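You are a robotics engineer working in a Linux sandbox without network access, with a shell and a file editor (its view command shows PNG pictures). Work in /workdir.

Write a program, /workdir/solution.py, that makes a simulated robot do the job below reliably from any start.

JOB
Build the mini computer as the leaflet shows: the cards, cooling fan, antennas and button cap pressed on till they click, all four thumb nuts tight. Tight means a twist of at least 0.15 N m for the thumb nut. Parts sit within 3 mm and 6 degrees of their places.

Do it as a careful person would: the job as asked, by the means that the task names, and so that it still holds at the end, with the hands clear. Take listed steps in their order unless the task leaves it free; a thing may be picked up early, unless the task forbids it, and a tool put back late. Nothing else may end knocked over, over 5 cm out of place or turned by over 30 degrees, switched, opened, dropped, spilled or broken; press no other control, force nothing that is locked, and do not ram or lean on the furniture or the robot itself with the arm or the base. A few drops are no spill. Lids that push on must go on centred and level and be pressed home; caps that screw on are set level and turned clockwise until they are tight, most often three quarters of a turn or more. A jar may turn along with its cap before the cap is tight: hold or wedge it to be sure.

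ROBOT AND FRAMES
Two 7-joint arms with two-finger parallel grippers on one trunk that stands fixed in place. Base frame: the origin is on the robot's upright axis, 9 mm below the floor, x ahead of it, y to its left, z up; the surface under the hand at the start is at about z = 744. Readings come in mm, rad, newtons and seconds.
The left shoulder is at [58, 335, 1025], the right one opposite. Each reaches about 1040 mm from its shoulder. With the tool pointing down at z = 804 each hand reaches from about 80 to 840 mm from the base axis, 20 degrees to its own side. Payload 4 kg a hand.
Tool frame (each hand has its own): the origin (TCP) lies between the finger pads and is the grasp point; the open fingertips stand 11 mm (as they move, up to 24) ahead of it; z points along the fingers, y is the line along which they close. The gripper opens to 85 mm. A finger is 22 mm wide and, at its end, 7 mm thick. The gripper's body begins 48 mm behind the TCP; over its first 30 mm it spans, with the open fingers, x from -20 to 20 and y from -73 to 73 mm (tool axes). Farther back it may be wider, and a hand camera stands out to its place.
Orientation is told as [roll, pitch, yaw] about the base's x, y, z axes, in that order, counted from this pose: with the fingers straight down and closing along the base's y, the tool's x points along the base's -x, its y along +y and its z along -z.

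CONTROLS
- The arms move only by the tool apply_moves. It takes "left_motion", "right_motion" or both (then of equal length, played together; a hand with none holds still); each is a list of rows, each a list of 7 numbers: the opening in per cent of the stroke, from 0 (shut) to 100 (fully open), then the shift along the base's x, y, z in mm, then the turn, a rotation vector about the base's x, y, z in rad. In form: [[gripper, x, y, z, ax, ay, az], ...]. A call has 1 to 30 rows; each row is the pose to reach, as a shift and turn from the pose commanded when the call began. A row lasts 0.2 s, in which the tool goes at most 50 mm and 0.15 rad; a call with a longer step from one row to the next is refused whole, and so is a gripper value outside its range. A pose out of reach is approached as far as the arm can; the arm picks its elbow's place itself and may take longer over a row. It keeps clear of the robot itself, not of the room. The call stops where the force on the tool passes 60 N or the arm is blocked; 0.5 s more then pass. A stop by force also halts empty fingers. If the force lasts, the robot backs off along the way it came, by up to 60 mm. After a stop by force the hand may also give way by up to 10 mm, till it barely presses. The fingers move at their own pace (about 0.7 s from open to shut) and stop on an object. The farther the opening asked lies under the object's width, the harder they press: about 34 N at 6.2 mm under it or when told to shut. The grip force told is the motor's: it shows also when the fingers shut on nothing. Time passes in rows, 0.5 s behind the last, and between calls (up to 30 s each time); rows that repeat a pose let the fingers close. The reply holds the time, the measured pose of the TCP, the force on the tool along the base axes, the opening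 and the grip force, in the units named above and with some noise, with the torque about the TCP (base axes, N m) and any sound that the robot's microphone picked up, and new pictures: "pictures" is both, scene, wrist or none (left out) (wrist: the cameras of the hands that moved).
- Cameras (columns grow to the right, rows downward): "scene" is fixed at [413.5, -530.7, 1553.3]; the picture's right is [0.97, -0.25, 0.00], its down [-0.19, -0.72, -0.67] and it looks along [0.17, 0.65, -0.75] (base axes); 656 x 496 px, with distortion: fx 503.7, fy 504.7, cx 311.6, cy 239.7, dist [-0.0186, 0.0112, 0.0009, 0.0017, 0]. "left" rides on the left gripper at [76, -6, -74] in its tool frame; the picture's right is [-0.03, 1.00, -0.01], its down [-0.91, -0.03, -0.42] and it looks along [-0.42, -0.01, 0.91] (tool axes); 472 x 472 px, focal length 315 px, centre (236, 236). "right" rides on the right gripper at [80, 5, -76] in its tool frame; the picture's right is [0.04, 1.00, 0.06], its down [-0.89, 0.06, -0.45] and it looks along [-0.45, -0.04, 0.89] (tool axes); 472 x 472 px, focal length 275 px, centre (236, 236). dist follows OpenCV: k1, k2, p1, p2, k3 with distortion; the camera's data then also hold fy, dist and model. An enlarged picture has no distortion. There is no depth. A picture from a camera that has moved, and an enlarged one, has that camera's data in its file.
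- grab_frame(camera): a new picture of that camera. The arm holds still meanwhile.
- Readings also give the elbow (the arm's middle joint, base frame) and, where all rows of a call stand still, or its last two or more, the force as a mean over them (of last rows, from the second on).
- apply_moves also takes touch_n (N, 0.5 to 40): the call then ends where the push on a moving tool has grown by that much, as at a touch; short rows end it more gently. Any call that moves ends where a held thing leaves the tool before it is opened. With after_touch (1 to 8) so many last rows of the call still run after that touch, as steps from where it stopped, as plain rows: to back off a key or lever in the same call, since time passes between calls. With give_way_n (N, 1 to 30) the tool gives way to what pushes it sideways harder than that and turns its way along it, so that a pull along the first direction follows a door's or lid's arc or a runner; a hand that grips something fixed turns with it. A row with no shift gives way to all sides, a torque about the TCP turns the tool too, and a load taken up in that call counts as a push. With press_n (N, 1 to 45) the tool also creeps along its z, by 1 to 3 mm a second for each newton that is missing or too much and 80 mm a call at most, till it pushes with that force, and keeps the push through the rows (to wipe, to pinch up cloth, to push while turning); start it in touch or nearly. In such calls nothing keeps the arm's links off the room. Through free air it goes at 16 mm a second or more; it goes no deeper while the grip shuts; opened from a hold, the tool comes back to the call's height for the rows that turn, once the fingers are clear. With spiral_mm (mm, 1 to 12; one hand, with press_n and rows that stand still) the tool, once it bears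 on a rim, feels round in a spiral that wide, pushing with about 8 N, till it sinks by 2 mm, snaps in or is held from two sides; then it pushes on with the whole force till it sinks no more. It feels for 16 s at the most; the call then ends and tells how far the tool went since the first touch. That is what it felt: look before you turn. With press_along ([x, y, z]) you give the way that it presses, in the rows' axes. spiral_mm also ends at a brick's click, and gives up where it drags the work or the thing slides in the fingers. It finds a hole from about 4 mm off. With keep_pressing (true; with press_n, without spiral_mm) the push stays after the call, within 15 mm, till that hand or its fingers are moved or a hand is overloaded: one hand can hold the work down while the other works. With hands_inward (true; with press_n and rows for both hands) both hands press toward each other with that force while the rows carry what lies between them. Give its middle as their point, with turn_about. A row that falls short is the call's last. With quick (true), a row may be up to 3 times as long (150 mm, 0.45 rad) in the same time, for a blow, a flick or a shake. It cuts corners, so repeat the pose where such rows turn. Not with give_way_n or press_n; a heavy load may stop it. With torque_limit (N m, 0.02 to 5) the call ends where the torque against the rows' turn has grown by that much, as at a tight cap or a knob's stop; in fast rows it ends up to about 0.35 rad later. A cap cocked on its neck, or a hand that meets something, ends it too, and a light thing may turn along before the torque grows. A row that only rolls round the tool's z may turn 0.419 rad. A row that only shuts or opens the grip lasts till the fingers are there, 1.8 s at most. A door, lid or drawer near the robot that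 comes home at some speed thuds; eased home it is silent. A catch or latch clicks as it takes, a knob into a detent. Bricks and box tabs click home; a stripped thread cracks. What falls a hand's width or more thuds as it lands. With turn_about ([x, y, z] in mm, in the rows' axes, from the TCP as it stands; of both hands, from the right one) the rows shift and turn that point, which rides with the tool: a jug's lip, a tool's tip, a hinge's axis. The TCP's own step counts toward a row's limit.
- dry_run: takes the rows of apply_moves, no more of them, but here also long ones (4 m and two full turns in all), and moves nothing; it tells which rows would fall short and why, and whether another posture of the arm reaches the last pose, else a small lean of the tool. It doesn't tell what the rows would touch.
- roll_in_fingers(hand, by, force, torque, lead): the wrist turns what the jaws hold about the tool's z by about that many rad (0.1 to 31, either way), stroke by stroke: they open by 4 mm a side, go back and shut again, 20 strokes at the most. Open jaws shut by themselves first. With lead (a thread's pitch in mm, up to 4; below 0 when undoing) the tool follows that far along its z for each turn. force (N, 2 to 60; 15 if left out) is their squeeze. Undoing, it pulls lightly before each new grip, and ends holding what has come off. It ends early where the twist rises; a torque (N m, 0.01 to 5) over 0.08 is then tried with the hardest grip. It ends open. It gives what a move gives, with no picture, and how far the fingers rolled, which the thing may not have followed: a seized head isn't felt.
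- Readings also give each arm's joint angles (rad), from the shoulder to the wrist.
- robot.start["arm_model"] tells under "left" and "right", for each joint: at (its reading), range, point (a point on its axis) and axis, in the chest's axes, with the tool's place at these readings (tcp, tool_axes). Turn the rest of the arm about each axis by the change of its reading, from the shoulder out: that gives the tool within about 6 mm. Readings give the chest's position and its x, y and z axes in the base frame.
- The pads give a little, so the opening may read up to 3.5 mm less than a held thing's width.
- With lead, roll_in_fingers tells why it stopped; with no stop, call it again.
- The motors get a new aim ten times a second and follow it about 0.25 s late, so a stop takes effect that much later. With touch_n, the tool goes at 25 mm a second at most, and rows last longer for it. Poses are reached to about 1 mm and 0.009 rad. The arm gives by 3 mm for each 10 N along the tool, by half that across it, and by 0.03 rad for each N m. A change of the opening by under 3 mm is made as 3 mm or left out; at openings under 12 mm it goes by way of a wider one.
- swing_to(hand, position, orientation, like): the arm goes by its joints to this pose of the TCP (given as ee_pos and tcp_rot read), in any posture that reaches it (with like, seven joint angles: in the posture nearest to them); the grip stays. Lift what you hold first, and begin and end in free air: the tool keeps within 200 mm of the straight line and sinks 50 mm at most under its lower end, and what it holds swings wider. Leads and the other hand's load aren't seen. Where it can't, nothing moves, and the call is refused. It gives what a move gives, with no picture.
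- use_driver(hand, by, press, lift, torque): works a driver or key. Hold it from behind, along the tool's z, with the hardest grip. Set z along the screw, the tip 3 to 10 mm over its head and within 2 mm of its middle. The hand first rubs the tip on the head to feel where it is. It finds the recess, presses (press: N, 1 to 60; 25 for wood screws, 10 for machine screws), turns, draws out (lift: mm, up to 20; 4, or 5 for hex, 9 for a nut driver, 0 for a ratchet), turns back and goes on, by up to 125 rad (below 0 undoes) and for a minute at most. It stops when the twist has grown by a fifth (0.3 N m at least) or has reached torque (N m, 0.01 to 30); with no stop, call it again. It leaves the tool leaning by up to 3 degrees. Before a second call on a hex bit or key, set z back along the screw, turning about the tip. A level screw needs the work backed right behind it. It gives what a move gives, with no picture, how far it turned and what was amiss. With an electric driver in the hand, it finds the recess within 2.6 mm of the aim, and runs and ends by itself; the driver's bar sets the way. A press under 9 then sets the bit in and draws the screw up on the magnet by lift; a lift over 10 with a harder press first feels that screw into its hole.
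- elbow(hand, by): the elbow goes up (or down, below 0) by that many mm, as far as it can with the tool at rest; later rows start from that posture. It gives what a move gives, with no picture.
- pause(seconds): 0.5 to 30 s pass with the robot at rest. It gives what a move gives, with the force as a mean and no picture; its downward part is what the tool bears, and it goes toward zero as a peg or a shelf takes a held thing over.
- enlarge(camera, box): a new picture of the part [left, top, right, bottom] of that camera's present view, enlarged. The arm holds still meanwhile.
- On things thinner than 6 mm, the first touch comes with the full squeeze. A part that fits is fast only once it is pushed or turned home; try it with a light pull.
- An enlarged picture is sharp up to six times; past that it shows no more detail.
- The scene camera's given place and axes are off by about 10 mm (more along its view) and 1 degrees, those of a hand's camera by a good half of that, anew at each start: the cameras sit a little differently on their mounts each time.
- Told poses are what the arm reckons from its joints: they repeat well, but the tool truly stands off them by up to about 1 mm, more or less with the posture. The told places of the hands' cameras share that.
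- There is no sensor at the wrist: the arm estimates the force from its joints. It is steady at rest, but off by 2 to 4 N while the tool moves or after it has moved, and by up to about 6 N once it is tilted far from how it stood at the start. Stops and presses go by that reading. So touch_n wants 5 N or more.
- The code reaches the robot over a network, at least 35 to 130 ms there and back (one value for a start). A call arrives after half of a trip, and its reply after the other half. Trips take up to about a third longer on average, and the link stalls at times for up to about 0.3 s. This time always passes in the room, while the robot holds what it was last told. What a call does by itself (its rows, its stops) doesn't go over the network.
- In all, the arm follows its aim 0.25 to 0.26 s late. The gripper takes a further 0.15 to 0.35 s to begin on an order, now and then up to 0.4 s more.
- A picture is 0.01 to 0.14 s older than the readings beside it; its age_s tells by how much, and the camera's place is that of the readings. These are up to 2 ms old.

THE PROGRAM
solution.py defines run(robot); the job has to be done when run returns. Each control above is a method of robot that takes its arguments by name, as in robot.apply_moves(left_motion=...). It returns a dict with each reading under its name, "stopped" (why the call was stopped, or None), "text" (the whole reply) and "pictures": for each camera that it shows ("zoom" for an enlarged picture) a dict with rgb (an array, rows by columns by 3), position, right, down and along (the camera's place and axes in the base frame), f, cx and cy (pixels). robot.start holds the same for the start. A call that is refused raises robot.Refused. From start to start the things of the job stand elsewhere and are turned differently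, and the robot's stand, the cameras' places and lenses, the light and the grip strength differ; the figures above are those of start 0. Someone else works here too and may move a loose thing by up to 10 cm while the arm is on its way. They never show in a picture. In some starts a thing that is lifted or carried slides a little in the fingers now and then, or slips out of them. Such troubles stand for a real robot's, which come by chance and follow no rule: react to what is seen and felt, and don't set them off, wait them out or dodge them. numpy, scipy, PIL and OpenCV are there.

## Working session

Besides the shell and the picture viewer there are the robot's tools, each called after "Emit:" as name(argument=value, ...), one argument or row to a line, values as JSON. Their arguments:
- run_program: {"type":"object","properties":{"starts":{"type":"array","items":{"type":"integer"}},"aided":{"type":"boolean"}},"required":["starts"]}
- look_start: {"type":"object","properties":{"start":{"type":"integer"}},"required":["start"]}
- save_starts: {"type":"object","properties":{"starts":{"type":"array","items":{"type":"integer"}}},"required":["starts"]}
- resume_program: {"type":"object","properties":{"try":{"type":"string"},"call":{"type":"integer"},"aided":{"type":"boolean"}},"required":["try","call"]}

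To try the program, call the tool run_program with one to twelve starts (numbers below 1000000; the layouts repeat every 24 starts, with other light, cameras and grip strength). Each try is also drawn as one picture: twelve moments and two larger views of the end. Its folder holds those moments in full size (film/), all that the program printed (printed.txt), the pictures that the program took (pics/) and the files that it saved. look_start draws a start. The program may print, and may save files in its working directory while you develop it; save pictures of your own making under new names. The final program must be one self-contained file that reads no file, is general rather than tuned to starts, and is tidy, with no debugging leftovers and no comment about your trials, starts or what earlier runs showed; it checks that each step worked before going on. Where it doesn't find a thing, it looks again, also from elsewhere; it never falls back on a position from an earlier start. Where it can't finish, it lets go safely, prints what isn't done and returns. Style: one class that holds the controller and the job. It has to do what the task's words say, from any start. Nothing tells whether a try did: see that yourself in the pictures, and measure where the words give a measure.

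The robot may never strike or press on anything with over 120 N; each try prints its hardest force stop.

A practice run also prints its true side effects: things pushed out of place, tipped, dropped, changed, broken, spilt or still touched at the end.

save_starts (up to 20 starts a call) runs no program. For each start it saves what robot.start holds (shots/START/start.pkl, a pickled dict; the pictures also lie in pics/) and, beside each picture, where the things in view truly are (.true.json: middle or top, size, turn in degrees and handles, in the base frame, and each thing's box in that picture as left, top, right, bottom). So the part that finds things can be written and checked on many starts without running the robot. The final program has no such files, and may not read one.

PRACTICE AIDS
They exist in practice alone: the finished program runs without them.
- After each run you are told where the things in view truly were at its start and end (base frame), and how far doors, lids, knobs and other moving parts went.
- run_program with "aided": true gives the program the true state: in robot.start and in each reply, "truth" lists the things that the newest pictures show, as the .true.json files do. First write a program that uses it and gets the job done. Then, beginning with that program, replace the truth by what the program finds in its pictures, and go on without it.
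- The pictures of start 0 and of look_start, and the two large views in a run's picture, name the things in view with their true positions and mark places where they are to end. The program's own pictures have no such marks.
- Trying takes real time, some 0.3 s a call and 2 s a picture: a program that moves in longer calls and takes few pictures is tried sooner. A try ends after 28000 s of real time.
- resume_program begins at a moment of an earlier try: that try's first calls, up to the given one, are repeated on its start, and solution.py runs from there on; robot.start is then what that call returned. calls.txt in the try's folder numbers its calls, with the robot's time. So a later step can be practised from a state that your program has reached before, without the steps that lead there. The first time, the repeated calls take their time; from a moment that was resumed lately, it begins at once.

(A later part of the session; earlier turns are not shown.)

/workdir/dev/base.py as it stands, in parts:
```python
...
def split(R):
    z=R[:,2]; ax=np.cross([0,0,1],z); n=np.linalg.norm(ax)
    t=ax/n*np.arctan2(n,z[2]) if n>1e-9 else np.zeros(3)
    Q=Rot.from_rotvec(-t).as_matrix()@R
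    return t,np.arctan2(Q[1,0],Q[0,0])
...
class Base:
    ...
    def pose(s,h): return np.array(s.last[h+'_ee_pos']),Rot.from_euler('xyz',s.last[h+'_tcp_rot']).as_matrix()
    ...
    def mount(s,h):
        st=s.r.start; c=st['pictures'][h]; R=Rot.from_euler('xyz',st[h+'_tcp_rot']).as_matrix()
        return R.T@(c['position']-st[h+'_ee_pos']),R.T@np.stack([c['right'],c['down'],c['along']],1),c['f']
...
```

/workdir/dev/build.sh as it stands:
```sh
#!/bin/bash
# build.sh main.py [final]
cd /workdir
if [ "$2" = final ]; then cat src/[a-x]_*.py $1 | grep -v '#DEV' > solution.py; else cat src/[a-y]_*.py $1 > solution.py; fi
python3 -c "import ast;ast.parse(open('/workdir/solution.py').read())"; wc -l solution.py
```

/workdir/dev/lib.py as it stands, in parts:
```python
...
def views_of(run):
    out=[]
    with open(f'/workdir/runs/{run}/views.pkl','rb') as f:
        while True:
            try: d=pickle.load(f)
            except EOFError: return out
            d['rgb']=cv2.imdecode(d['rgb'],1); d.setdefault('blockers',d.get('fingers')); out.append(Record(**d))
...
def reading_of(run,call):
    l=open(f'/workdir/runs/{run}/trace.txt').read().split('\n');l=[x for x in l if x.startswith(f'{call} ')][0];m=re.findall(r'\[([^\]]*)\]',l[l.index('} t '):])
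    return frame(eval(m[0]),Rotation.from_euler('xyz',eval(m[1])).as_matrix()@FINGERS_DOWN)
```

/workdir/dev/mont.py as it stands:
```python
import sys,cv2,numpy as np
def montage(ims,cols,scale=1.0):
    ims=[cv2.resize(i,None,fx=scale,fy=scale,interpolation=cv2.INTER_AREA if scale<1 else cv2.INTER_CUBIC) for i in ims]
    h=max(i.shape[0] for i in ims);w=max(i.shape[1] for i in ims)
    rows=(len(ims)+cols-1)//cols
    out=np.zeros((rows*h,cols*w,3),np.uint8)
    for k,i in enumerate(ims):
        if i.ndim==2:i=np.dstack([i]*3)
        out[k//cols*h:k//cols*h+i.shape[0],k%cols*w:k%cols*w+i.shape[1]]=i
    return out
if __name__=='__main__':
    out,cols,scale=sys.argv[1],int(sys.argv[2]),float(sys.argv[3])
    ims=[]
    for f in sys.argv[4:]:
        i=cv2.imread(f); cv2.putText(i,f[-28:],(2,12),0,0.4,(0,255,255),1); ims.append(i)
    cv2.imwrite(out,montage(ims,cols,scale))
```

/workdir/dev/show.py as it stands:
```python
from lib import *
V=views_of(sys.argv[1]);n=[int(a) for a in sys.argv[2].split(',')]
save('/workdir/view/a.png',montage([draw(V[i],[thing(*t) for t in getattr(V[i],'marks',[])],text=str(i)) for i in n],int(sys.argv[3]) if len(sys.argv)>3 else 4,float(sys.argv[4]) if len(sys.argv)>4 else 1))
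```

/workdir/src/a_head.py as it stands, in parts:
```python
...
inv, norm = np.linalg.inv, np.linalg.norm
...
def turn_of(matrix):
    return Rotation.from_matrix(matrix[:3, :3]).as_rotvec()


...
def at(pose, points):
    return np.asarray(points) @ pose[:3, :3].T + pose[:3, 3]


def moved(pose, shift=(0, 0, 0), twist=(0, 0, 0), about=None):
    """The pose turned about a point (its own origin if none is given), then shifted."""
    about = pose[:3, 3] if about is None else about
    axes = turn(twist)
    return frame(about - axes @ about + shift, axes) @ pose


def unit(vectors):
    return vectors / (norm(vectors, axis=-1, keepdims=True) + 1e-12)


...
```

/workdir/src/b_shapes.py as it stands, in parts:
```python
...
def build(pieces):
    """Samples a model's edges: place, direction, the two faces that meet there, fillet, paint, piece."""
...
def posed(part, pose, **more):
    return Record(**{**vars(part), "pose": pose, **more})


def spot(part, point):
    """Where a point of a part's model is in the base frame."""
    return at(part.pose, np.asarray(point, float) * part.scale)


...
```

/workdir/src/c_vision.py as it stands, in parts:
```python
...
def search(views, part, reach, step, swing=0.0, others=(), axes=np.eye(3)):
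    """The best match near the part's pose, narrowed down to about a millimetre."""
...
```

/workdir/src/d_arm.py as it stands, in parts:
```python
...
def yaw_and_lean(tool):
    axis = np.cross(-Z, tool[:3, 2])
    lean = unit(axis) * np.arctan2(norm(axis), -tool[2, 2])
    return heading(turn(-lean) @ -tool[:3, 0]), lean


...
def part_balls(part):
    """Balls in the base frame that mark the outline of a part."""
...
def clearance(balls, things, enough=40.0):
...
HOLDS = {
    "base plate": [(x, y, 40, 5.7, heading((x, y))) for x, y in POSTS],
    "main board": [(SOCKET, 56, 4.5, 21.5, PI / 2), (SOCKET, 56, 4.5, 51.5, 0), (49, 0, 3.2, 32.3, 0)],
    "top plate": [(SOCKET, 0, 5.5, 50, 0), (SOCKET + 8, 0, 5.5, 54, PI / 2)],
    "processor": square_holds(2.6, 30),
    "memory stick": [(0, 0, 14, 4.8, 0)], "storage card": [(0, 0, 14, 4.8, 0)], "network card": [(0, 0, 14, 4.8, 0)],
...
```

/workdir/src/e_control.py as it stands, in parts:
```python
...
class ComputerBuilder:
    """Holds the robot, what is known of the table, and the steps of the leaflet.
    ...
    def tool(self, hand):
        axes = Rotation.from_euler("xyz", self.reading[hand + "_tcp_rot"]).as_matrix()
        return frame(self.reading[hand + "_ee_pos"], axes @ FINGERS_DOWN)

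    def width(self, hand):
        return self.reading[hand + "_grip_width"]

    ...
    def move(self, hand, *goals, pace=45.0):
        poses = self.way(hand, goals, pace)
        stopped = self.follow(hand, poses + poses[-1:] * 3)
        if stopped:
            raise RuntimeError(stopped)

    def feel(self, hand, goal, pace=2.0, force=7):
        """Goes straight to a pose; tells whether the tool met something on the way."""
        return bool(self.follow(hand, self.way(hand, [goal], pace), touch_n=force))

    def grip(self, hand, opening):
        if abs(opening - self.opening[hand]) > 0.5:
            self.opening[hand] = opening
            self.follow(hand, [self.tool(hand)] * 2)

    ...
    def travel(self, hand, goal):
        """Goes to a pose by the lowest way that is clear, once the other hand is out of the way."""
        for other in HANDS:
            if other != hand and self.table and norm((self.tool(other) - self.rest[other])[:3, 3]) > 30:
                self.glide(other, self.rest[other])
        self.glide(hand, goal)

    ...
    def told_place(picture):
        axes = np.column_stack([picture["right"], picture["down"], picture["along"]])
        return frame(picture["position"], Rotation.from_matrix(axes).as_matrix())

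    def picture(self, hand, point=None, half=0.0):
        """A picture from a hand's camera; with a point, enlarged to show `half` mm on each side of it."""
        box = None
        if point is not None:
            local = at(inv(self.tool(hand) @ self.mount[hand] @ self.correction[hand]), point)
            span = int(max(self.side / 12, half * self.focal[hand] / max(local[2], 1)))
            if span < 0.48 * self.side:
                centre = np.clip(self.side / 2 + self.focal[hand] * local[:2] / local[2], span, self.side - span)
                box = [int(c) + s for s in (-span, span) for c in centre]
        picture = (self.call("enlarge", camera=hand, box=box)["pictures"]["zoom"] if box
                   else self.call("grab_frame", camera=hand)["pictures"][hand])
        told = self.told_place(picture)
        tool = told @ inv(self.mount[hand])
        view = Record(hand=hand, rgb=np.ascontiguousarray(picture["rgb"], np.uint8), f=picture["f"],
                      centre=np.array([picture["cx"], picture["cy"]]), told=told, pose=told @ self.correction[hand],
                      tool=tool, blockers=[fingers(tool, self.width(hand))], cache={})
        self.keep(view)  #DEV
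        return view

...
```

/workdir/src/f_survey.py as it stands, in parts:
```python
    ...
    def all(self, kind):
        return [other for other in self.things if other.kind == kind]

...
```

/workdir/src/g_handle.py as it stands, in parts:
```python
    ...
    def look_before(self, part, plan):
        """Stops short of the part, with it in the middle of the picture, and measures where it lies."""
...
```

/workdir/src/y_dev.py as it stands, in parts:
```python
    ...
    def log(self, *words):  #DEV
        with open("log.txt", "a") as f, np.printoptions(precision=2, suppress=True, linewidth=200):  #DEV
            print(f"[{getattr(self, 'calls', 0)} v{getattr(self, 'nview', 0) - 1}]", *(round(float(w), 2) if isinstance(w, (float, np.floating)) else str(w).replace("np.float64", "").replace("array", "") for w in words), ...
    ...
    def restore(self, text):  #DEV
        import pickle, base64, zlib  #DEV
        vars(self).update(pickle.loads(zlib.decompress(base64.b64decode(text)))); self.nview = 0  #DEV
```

```bash
cd /workdir && ls runs/011_start0 runs/011_start0/film; grep -n "" runs/011_start0/log.txt | sed -n '/===== cooling fan/,/===== spacer/p' | cut -c1-260; head -3 runs/011_start0/calls.txt; wc -l runs/011_start0/calls.txt runs/011_start0/trace.txt; tail -12 runs/011_start0/calls.txt | cut -c1-200
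```

```text
runs/011_start0:
calls.txt
film
film.png
log.txt
pics
printed.txt
solution.py
state_0054.pkl
state_0076.pkl
state_0096.pkl
state_0119.pkl
state_0140.pkl
state_0161.pkl
state_0184.pkl
state_0204.pkl
state_0225.pkl
state_0244.pkl
state_0264.pkl
state_0283.pkl
state_0303.pkl
state_0323.pkl
state_0337.pkl
trace.txt
views.pkl

runs/011_start0/film:
00_0s.png
01_24s.png
02_61s.png
03_94s.png
04_153s.png
05_196s.png
06_236s.png
07_295s.png
08_365s.png
09_452s.png
10_534s.png
11_708s.png
143:[204 v72] ===== cooling fan
144:[204 v72] plan left 0.03 49.41 ((-1.9876799038019275), ([-0.,  0.,  0.])) ((2.075030786649815), ([ 0.,  0., -0.]))
145:[206 v73] look cooling fan [-0.6  -1.08  0.  ] [-0. -0. -0.] 0.59 0.83
146:[208 v73] at grasp [ 0.39  0.61 -0.06]
147:[209 v73] gripped cooling fan 49.6 49.41 33.6 [0.49 0.61 0.24] [-0.2, 0.7, 2.2]
148:[211 v74] hold cooling fan [ 0.83 -0.06 -0.  ] [-0.    0.    0.66] 0.87 free [-0.07  0.85 -0.02] [ 0.23  0.31 -0.12] w 49.6
149:[211 v74] lookout 0.18 [-39.21  39.21   0.  ]
150:[213 v75] ref heat sink [-0.01 -0.03  0.  ] [-0.   -0.    0.06] 0.73 0.8 108
151:[214 v76] hold cooling fan [ 0.79 -0.06 -0.  ] [-0.    0.    0.66] 0.92 free [-0.08  0.84 -0.01] [ 0.19  0.29 -0.07] w 49.6
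152:[215 v76] hover [ 0.01 -0.11 12.98] [1.4, 1.5, 1.3] [-0.1, 0.28, -0.01] w 49.6
153:[217 v77] apply_moves heard: snap | stopped in row 9 (left hand): the force on the tool changed by as much as was asked; the commanded pose now lies on the row's line, as far along as the tool got
154:[217 v77] touch True [-0.19 -0.51  1.88] [1.6, 1.2, 1.3] [-0.12, 0.41, 0.07] w 49.6
155:[218 v77] press 15 [ 0.82 -0.52  1.78] [-1.6, 1.3, 15.2] [-0.23, 0.28, 0.07] w 49.6
156:[219 v77] press 28 [ 0.85 -0.56  1.78] [-4.0, 2.6, 26.6] [-0.18, 0.39, 0.05] w 49.6
157:[220 v77] press 40 [ 0.89 -0.54  1.68] [-6.8, 4.3, 39.9] [-0.19, 0.49, 0.05] w 49.6
158:[221 v78] hold cooling fan [ 0.69 -0.02 -0.  ] [-0.    0.    0.28] 0.85 free [ 0.05  0.71 -0.  ] [ 0.17  0.26 -0.05] w 49.6
159:[221 v78] after [ 0.87 -0.51  1.58] [-6.8, 4.3, 39.9] [-0.19, 0.49, 0.05] w 49.6
160:[222 v78] open [ 1.77 -0.81  0.58] [1.0, 0.8, 0.8] [-0.08, 0.28, -0.03] w 58.2
161:[225 v79] seated [ 0.93 -0.15  1.17] [-0.02 -0.12 -0.1 ] 0.72
162:[225 v79] ===== spacer
1 5.4 s apply_moves
2 6.8 s apply_moves
3 12.2 s apply_moves
  345 runs/011_start0/calls.txt
  345 runs/011_start0/trace.txt
  690 total
334 586.5 s enlarge
335 587.9 s apply_moves
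336 588.0 s grab_frame
337 590.5 s apply_moves
338 612.3 s roll_in_fingers
339 612.4 s enlarge
340 644.0 s roll_in_fingers
341 644.1 s enlarge
342 675.0 s roll_in_fingers
343 675.1 s enlarge
344 707.4 s roll_in_fingers
345 707.5 s enlarge
```

```bash
cd /workdir/dev && python3 show.py 011_start0 74,75,76,77,78,79 3
```

```text
(no output)
```

View /workdir/view/a.png

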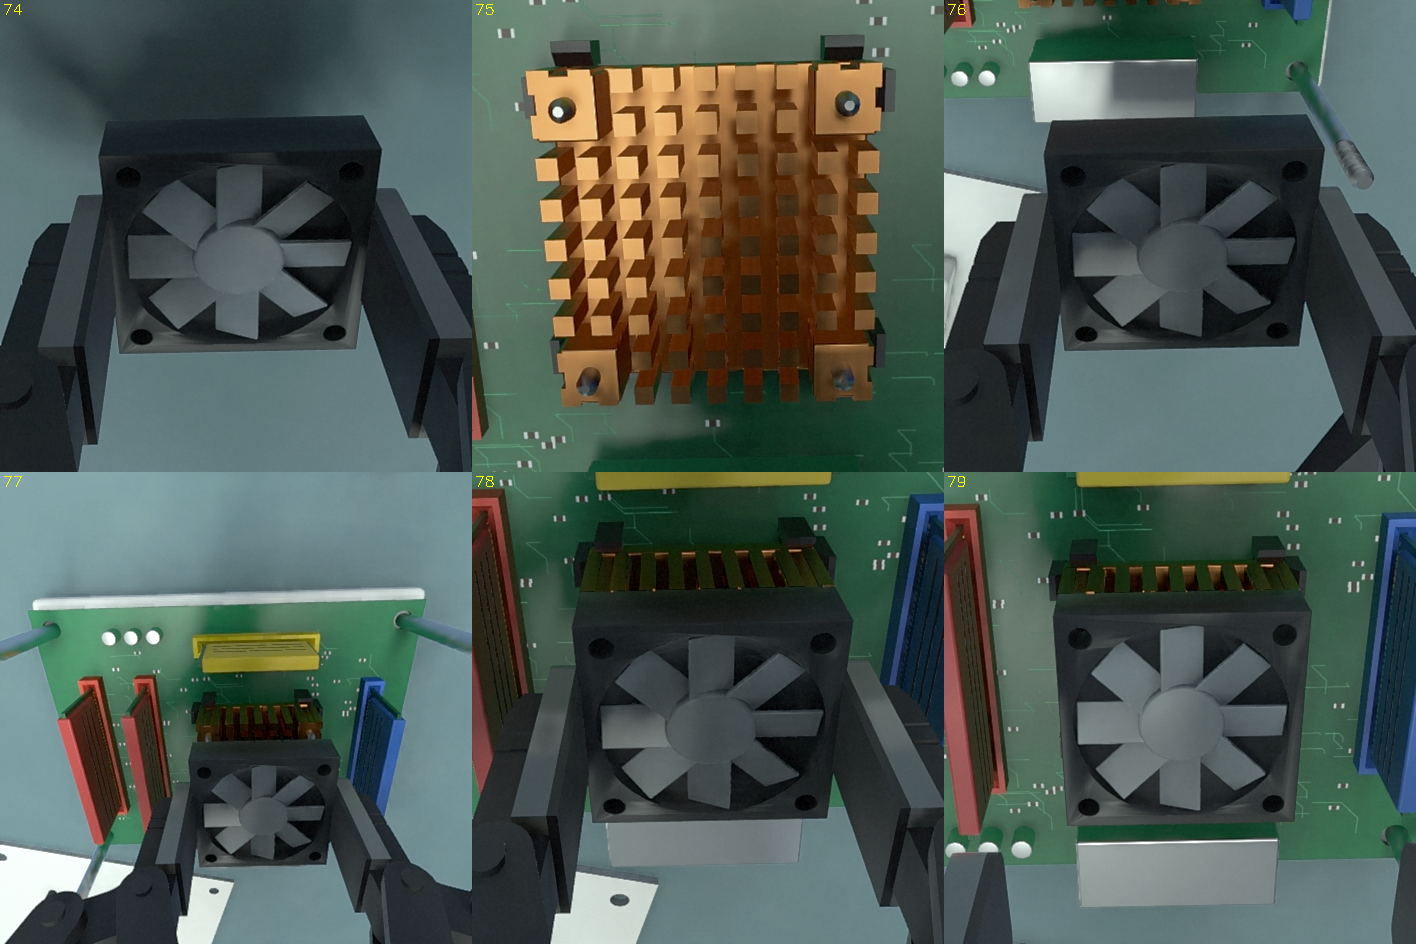

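```bash
cd /workdir && sed -n '/===== top plate/,$p' runs/011_start0/log.txt | cut -c1-240; cd dev; python3 show.py 011_start0 106,108,110,115,116,119 3
```

```text
[303 v107] ===== top plate
[303 v107] plan left 0.05 49.61 ((1.8008285249002391), ([-0., -0.,  0.])) ((2.0750307866498146), ([ 0., -0.,  0.]))
[307 v108] look top plate [-0.4  -0.21  0.  ] [ 0. -0.  0.] 0.68 1.0
[309 v108] at grasp [ 0.59  0.67 -0.2 ]
[310 v108] gripped top plate 51.5 49.61 33.8 [0.79 0.77 0.2 ] [2.8, 0.4, 0.6]
[312 v109] hold top plate [ 0.21 -0.87 -0.  ] [-0.25  0.09 -0.21] 1.0 free [ 0.21 -0.87 -0.  ] [-0.25  0.09 -0.21] w 51.5
[312 v109] lookout 0.42 [-92.68  92.68  70.  ]
[314 v110] ref base plate [ 1.88 -1.39  0.  ] [0.   0.   1.55] 0.33 0.62 80
[315 v111] hold top plate [ 0.25 -0.92  0.01] [-0.22  0.1  -0.15] 1.0 free [ 0.25 -0.92  0.01] [-0.22  0.1  -0.15] w 51.5
[316 v111] hover [ 0.62  0.15 22.61] [0.2, 1.8, 0.0] [-0.22, 0.15, 0.01] w 51.5
[318 v112] apply_moves stopped in row 7 (left hand): the force on the tool changed by as much as was asked; the commanded pose now lies on the row's line, as far along as the tool got
[318 v112] touch True [ 0.43 -0.24 15.77] [-0.2, -0.2, 5.8] [0.13, 0.42, 0.07] w 51.5
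[319 v113] hold top plate [ 0.17 -0.81  0.01] [-0.26  0.14 -0.2 ] 1.0 free [ 0.17 -0.82  0.01] [-0.26  0.14 -0.2 ] w 51.5
[319 v113] after [ 0.38 -0.15 15.7 ] [-0.2, -0.2, 5.8] [0.13, 0.42, 0.07] w 51.5
[320 v113] open [ 0.28 -0.05 15.7 ] [-0.2, 0.4, 2.9] [0.08, 0.04, 0.08] w 59.2
[323 v114] seated [ 0.05  0.85 -0.8 ] [ 0.42 -0.12 -0.04] 0.24
[323 v114] ===== nuts
[323 v114] ===== thumb nut
[323 v114] plan left 0.0 21.93 ((-2.617993877991495), ([ 0.,  0., -0.])) ((-3.133997320612346), ([ 0., -0.,  0.]))
[326 v115] look thumb nut [-0.36 -0.54  0.  ] [0. 0. 0.] 0.76 0.98
[328 v115] at grasp [-0.05 -0.58 -0.29]
[329 v115] gripped thumb nut 21.1 21.93 34.1 [-0.05 -0.58 -0.09] [-0.2, -0.2, 2.8]
[331 v116] hold thumb nut [1.01 0.   0.  ] [0. 0. 0.] 0.98 free [0.27 0.7  0.  ] [-0.    0.08 -0.22] w 21.1
[331 v116] lookout 0.24 [  0.   -36.64   0.  ]
[333 v117] ref base plate [-1.61  0.93  0.  ] [ 0.    0.   -1.41] 0.23 0.58 43
[334 v118] hold thumb nut [ 1.    0.   -0.01] [-0. -0.  0.] 0.73 free [0.2  0.76 0.02] [ 0.    0.05 -0.5 ] w 21.1
[335 v118] hover [ 0.35 -0.23 18.94] [1.0, 0.5, 1.3] [0.06, 0.2, -0.01] w 21.1
[337 v119] apply_moves stopped in row 9 (left hand): the force on the tool changed by as much as was asked; the commanded pose now lies on the row's line, as far along as the tool got
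[337 v119] touch True [-0.25  0.27  7.64] [2.5, 1.5, 2.3] [-0.12, 0.44, 0.14] w 21.1
[337 v119] ===== roll
[338 v119] roll_in_fingers fingers rolled: 6.004 | strokes: 3
[338 v119] rolled [-0.67  0.3   7.04] [0.5, 2.4, 2.1] [-0.26, 0.08, -0.01] w 32.0
[340 v120] roll_in_fingers fingers rolled: 6.004 | strokes: 3
[340 v120] rolled [-0.7   0.32  6.04] [0.7, 1.0, 2.1] [-0.05, 0.26, -0.04] w 32.0
[342 v121] roll_in_fingers fingers rolled: 6.004 | strokes: 3
[342 v121] rolled [-0.71  0.39  5.34] [0.4, 0.0, 0.3] [0.07, 0.17, -0.02] w 31.7
[344 v122] roll_in_fingers fingers rolled: 6.004 | strokes: 4
[344 v122] rolled [-1.53  0.47  4.65] [1.5, 1.0, 1.8] [0.0, 0.2, 0.01] w 31.7
```

View /workdir/view/a.png

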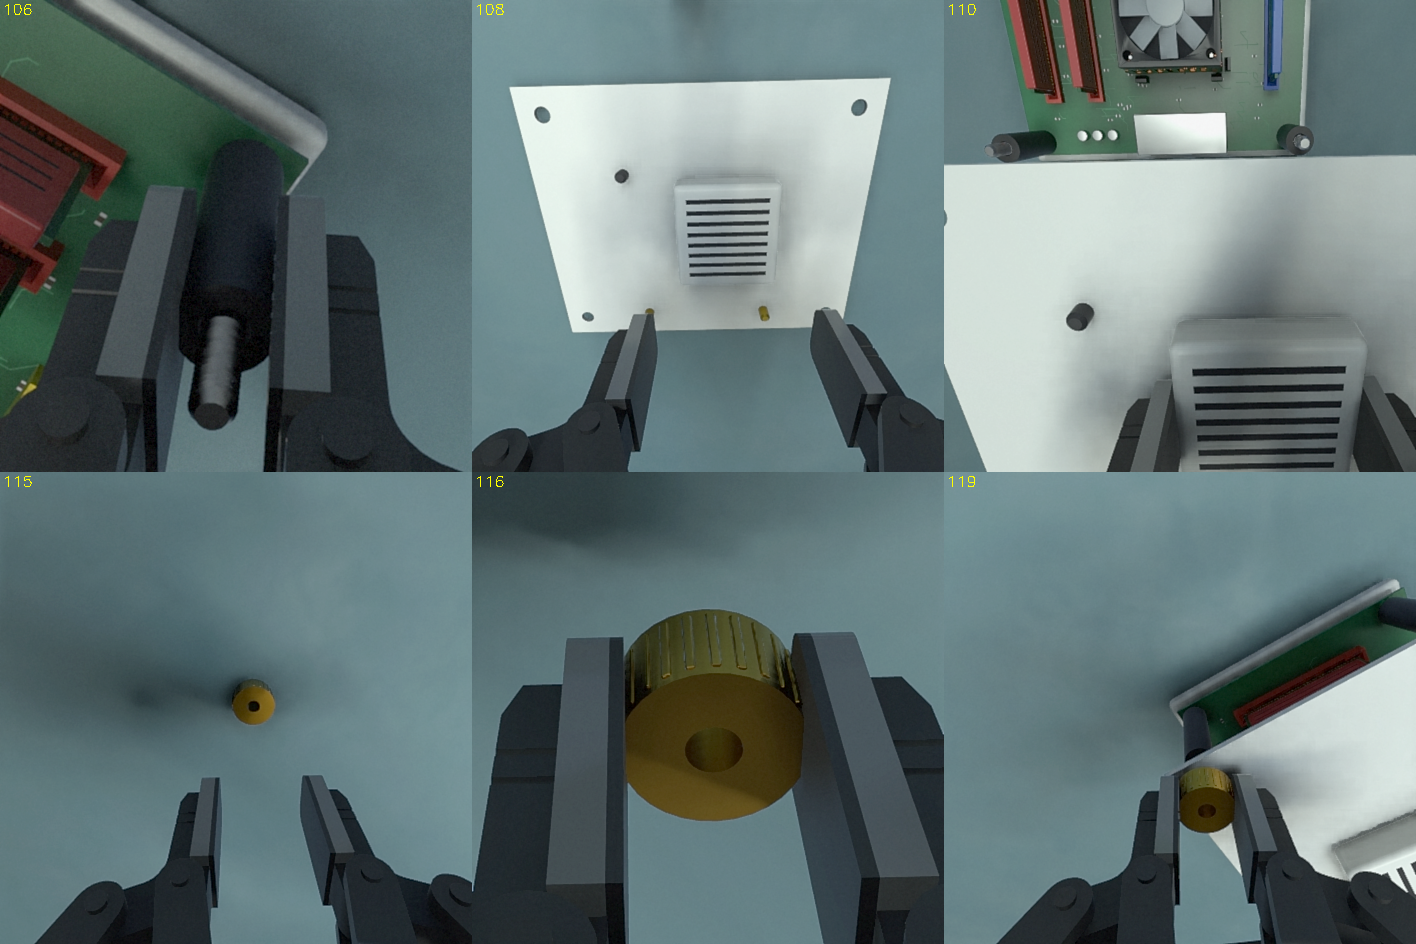

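```bash
cd /workdir && python3 - <<'E'
import re,numpy as np
L=open('runs/011_start0/log.txt').read().split('\n')
def vs(l): return [np.array([float(x) for x in m.replace(',',' ').split()]) for m in re.findall(r'\[([-0-9., e]+)\]',l)]
first=False
for l in L:
    if ' plan ' in l: yaw=float(re.search(r'\(\((-?[\d.]+)',l).group(1))
    if 'gripped' in l: e=-vs(l)[0];first=True;c=np.array([-np.sin(yaw),np.cos(yaw),0]);a=np.cross(c,[0,0,1])
    if ' hold ' in l and first:
        first=False;v=vs(l);print(l.split(']')[1].split('[')[0][6:].ljust(14),'expected z,lat',round(e[2],2),round(e@a,2),'free',v[2],v[3],end=' ')
    if ' touch ' in l: print('touch',vs(l)[0],vs(l)[1],end=' ')
    if 'seated' in l: print('seated',vs(l)[0])
E
```

```text
main board     expected z,lat -0.79 0.05 free [-0.51  0.26  0.06] [-0.03  0.35  0.3 ] touch [ 1.26 -0.45  0.37] [0.6 0.7 4. ] seated [ 1.46 -0.13  0.17]
processor      expected z,lat -0.34 -0.04 free [-1.32  0.72  0.1 ] [-0.97  0.38 -0.05] touch [-0.14 -0.5  -0.85] [-2.  -1.5  5.1] seated [ 0.34 -0.35 -0.88]
memory stick   expected z,lat -0.52 -0.26 free [ 0.07  0.19 -0.1 ] [-0.02 -0.07  0.09] touch [-0.54  0.53  0.75] [ 2.  -0.4  3.4] seated [-0.16 -0.11 -1.08]
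memory stick   expected z,lat -0.22 0.1 free [ 0.35  0.87 -0.1 ] [ 0.17 -0.35  0.09] touch [-0.27 -0.41  0.76] [0.6 1.5 3. ] seated [-0.27 -0.18 -0.82]
network card   expected z,lat -0.09 -0.22 free [ 0.29  0.38 -0.09] [ 0.08 -0.29  0.04] touch [ 0.38 -0.24  0.66] [1.8 1.  2.7] seated [ 0.6  -0.77 -1.02]
storage card   expected z,lat -0.12 0.52 free [0.42 0.89 0.01] [-0.13  0.58  0.19] touch [0.02 0.16 4.73] [-1.3  0.8  0.5] seated [-0.41 -0.11 -0.77]
heat sink      expected z,lat 0.09 -0.04 free [0.1  0.54 0.04] [0.05 0.29 0.53] touch [-0.2  -0.15  1.67] [1.1 0.6 0.5] seated [-0.16 -0.47  0.65]
cooling fan    expected z,lat -0.24 0.76 free [-0.07  0.85 -0.02] [ 0.23  0.31 -0.12] touch [-0.19 -0.51  1.88] [1.6 1.2 1.3] seated [ 0.93 -0.15  1.17]
spacer         expected z,lat -0.97 0.02 free [-0.19  0.77  0.05] [ 0.    0.24 -0.62] touch [-0.25 -0.43 46.97] [ 1.6 -0.8  3.4] seated [ 0.32  0.2  -1.02]
spacer         expected z,lat -0.17 0.44 free [0.61 0.79 0.2 ] [ 0.    0.23 -0.74] touch [ 0.53  0.29 46.59] [-0.7  0.5  0.6] seated [-0.02 -0.26  0.76]
spacer         expected z,lat -0.77 0.35 free [-0.15  0.41  0.4 ] [ 0.    0.8  -0.16] touch [ 0.23 -0.66 46.89] [ 1.9 -0.1  3.2] seated [-0.27 -0.18  0.96]
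spacer         expected z,lat -0.67 -0.02 free [-0.29  0.68 -0.02] [-0.    0.13 -0.62] touch [0.48 0.51 0.93] [-1.   0.2  0.2] seated [ 0.19  0.19 -0.9 ]
top plate      expected z,lat -0.2 -0.57 free [ 0.21 -0.87 -0.  ] [-0.25  0.09 -0.21] touch [ 0.43 -0.24 15.77] [-0.2 -0.2  5.8] seated [ 0.05  0.85 -0.8 ]
thumb nut      expected z,lat 0.09 -0.33 free [0.27 0.7  0.  ] [-0.    0.08 -0.22] touch [-0.25  0.27  7.64] [2.5 1.5 2.3] 
```

```bash
cd /workdir/dev && python3 - <<'E'
from lib import *
run='011_start0';V=views_of(run)
for v in V[::6]:
    T=reading_of(run,v.call);d=inv(T)@v.tool
    print(v.number,v.hand,round(yaw_and_lean(T)[0],2),'tool frame',d[:3,3].round(2),(1000*turn_of(d)).round(1),'base',(v.tool-T)[:3,3].round(2),(1000*turn_of(v.tool@inv(T))).round(1))
E
```

```text
0 right -2.63 tool frame [ 0.25 -0.13  0.45] [2.  1.6 0.6] base [ 0.26  0.32 -0.34] [ 2.6 -0.4 -0. ]
6 left -2.88 tool frame [ 0.26 -0.18  0.32] [2.8 4.3 0.9] base [ 0.32  0.28 -0.15] [ 4.  -3.3  0.4]
12 left -2.7 tool frame [ 0.21 -0.15  0.52] [1.6 4.8 1.7] base [ 0.12 -0.02 -0.57] [ 3.5 -4.  -0.1]
18 right -2.88 tool frame [ 0.18 -0.34  0.19] [3.4 1.3 1.9] base [ 0.12  0.38 -0.14] [ 3.9 -0.3 -1.1]
24 left 1.82 tool frame [ 0.08 -0.33  0.06] [ 2.   0.8 -0.2] base [ 0.34  0.   -0.06] [-0.2 -2.1  0.2]
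30 left -2.64 tool frame [ 0.42 -0.1   0.52] [0.6 3.5 0.1] base [ 0.31  0.29 -0.52] [ 2.2 -2.8 -0.1]
36 right -2.64 tool frame [ 0.48 -0.2   0.45] [ 2.9  2.2 -0.7] base [ 0.37  0.43 -0.38] [ 3.5 -0.6  1.1]
42 left 2.07 tool frame [ 0.07 -0.21  0.18] [ 3.2  0.9 -0. ] base [ 0.23  0.02 -0.17] [ 0.7 -3.2  0.5]
48 left 2.08 tool frame [ 0.08 -0.06  0.14] [3.1 1.2 0.6] base [ 0.1  -0.06 -0.12] [ 0.5 -3.4 -0.1]
54 left -2.63 tool frame [0.4  0.14 0.18] [1.5 3.2 0.8] base [ 0.42  0.07 -0.19] [ 2.9 -2.1 -0.8]
60 right -3.01 tool frame [ 0.34 -0.31  0.15] [2.2 3.5 1.1] base [ 0.31  0.35 -0.09] [ 2.8 -3.1 -0.8]
66 left 2.88 tool frame [ 0.31 -0.05  0.21] [2.6 2.3 0.1] base [ 0.32 -0.04 -0.21] [ 2.  -2.9 -0.1]
72 left -2.63 tool frame [0.23 0.19 0.13] [-0.1  4.2  0.1] base [ 0.29 -0.05 -0.13] [ 2.  -3.7 -0.1]
78 left 2.07 tool frame [ 0.3  -0.27  0.31] [1.6 1.7 0.8] base [ 0.38 -0.13 -0.31] [-0.8 -2.2 -0.8]
84 left 3.12 tool frame [ 0.39 -0.47  0.29] [2.2 2.7 0.7] base [ 0.4   0.46 -0.29] [ 2.1 -2.7 -0.6]
90 right -2.11 tool frame [ 0.37 -0.04  0.48] [1.9 1.1 0.6] base [ 0.15  0.34 -0.48] [ 1.9  1.1 -0.6]
96 left 2.6 tool frame [ 0.52 -0.1   0.05] [1.4 2.7 0.1] base [ 0.5  -0.18 -0.05] [-0.2 -3.  -0.2]
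102 right -2.62 tool frame [ 0.28 -0.06  0.  ] [2.3 2.7 0.4] base [0.21 0.19 0.04] [ 3.4 -1.2 -0.1]
108 left 1.8 tool frame [ 0.04 -0.17 -0.11] [3.7 0.1 0.2] base [ 0.17 -0.    0.11] [ 0.7 -3.6 -0.2]
114 left 2.1 tool frame [ 0.31 -0.15 -0.11] [ 1.8  2.3 -0.3] base [ 0.29 -0.2   0.11] [-1.1 -2.7  0.3]
120 left 0.26 tool frame [ 0.02 -0.08 -0.14] [ 0.5 -0.  -0. ] base [ 0.   -0.09  0.14] [-0.5 -0.1  0. ]
```

```bash
cd /workdir && python3 - <<'E'
import re
s=open('src/e_control.py').read()
s=s.replace("""        told = self.told_place(picture)
        tool = told @ inv(self.mount[hand])
""","""        told, tool = self.told_place(picture), self.tool(hand)
""")
open('src/e_control.py','w').write(s)
E
cat > dev/resume.sh <<'E'
#!/bin/bash
# resume.sh RUN CALL main.py
cd /workdir
python3 - $1 $2 > /tmp/state.py <<'P'
import sys,base64,zlib
print("\nSTATE=%r"%base64.b64encode(zlib.compress(open(f'runs/{sys.argv[1]}/state_{int(sys.argv[2]):04d}.pkl','rb').read())).decode())
P
cat /tmp/state.py ${3:-dev/m_resume.py} > /tmp/main.py; dev/build.sh /tmp/main.py
E
chmod +x dev/resume.sh
cat > dev/m_drag.py <<'E'
def run(robot):
    b=ComputerBuilder.__new__(ComputerBuilder); b.robot=robot; b.reading=robot.start; b.restore(STATE)
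    base=b.all('base plate')[0]
    best=None
    for k,hold in enumerate(HOLDS['base plate']):
        d=unit(spot(base,(*hold[:2],0))-base.pose[:3,3])
        goal=moved(base.pose,75*d)
        gap=clearance(part_balls(posed(base,goal)),[t for t in b.things if t is not base],100)
        edge=(b.table.shape.high[:2]-abs(at(inv(b.table.pose),part_balls(posed(base,goal))[:,:3])[:,:2])).min()
        b.log(k,d,gap,edge)
        if best is None or min(gap,edge)>best[0]: best=(min(gap,edge),hold,d)
    HOLDS['base plate']=[best[1]]
    plan=b.plan(base,[moved(base.pose,75*best[2])]);hand=plan.hand
    b.look_before(base,plan)
    tool=base.pose@inv(plan.in_hand)
    b.travel(hand,moved(tool,60*Z));b.feel(hand,tool,5);b.grip(hand,0);b.picture(hand)
    b.move(hand,moved(tool,30*best[2]),pace=5);b.picture(hand)
    b.log('drag',b.reading[hand+'_force'],b.reading[hand+'_torque'],b.width(hand))
    b.move(hand,moved(tool,30*best[2]+15*Z),pace=5);b.picture(hand)
    b.log('lift',b.reading[hand+'_force'],b.reading[hand+'_torque'],b.width(hand))
    b.move(hand,moved(tool,75*best[2]+15*Z),moved(tool,75*best[2]),pace=5);b.picture(hand)
    b.grip(hand,20);b.move(hand,moved(b.tool(hand),120*Z));b.picture(hand)
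E
dev/resume.sh 011_start0 54 dev/m_drag.py
```

```text
1047 solution.py
```

Emit:
resume_program(
  try="011_start0",
  call=54,
  aided=true,
)

```text
start 0: the program ran to its end; ended at 151 s after 18 calls; force stops 0; side effects: none; picture: runs/012_start0/film.png
truly, at the start (base frame, mm): base plate middle [429.0, 185.0, 784.0], turned -151.0 degrees; main board middle [664.0, 364.0, 754.0], turned -76.0 degrees; processor middle [683.0, -127.0, 762.0], turned 105.0 degrees; top plate middle [440.0, 385.0, 753.0], turned 13.0 degrees; spacer middle [668.0, -169.0, 775.0], turned -129.0 degrees; spacer middle [535.0, 23.0, 767.0], turned 59.0 degrees; spacer middle [643.0, 151.0, 767.0], turned 85.0 degrees; spacer middle [438.0, 33.0, 767.0], turned -153.0 degrees; memory stick middle [735.0, 52.0, 767.0], turned -82.0 degrees; memory stick middle [740.0, 16.0, 767.0], turned -82.0 degrees; storage card middle [745.0, -21.0, 767.0], turned -82.0 degrees; network card middle [665.0, 6.0, 767.0], turned 98.0 degrees; thumb nut middle [547.0, -122.0, 750.0], turned 27.0 degrees; thumb nut middle [462.0, -3.0, 750.0], turned 106.0 degrees; thumb nut middle [910.0, -95.0, 750.0], turned -175.0 degrees; antenna middle [778.0, -166.0, 792.0], turned -122.0 degrees
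truly, at the end (base frame, mm): base plate middle [503.0, 171.0, 784.0], turned -151.0 degrees; main board middle [664.0, 364.0, 754.0], turned -76.0 degrees; processor middle [683.0, -127.0, 762.0], turned 105.0 degrees; heat sink middle [591.0, 548.0, 757.0], turned -105.0 degrees; top plate middle [440.0, 385.0, 753.0], turned 13.0 degrees; spacer middle [668.0, -169.0, 775.0], turned -129.0 degrees; spacer middle [535.0, 23.0, 767.0], turned 59.0 degrees; spacer middle [643.0, 151.0, 767.0], turned 85.0 degrees; spacer middle [438.0, 33.0, 767.0], turned -153.0 degrees; memory stick middle [735.0, 52.0, 767.0], turned -82.0 degrees; memory stick middle [740.0, 16.0, 767.0], turned -82.0 degrees; storage card middle [745.0, -21.0, 767.0], turned -82.0 degrees; network card middle [665.0, 6.0, 767.0], turned 98.0 degrees; cooling fan middle [567.0, 640.0, 750.0], turned -114.0 degrees; thumb nut middle [547.0, -122.0, 750.0], turned 27.0 degrees; thumb nut middle [462.0, -3.0, 750.0], turned 106.0 degrees
```

```bash
cd /workdir && cat runs/012_start0/log.txt | cut -c1-200; cd dev; python3 show.py 012_start0 1,2,3,5 4 0.7
```

```text
[54 v-1] 0 [0.39 0.92 0.  ] -0.0 155.32
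[54 v-1] 1 [-0.98  0.17  0.  ] 1.57 45.84
[54 v-1] 2 [-0.39 -0.92 -0.  ] 13.86 79.39
[54 v-1] 3 [ 0.98 -0.17 -0.  ] 24.35 188.87
[59 v0] look base plate [ 0.05 -0.12  0.  ] [0. 0. 0.] 0.31 0.93
[65 v2] drag [-2.8, 1.2, 0.9] [-0.11, 0.07, -0.16] 6.1
[67 v3] lift [-0.5, 1.1, -5.7] [-0.21, -0.43, -0.02] 6.1
```

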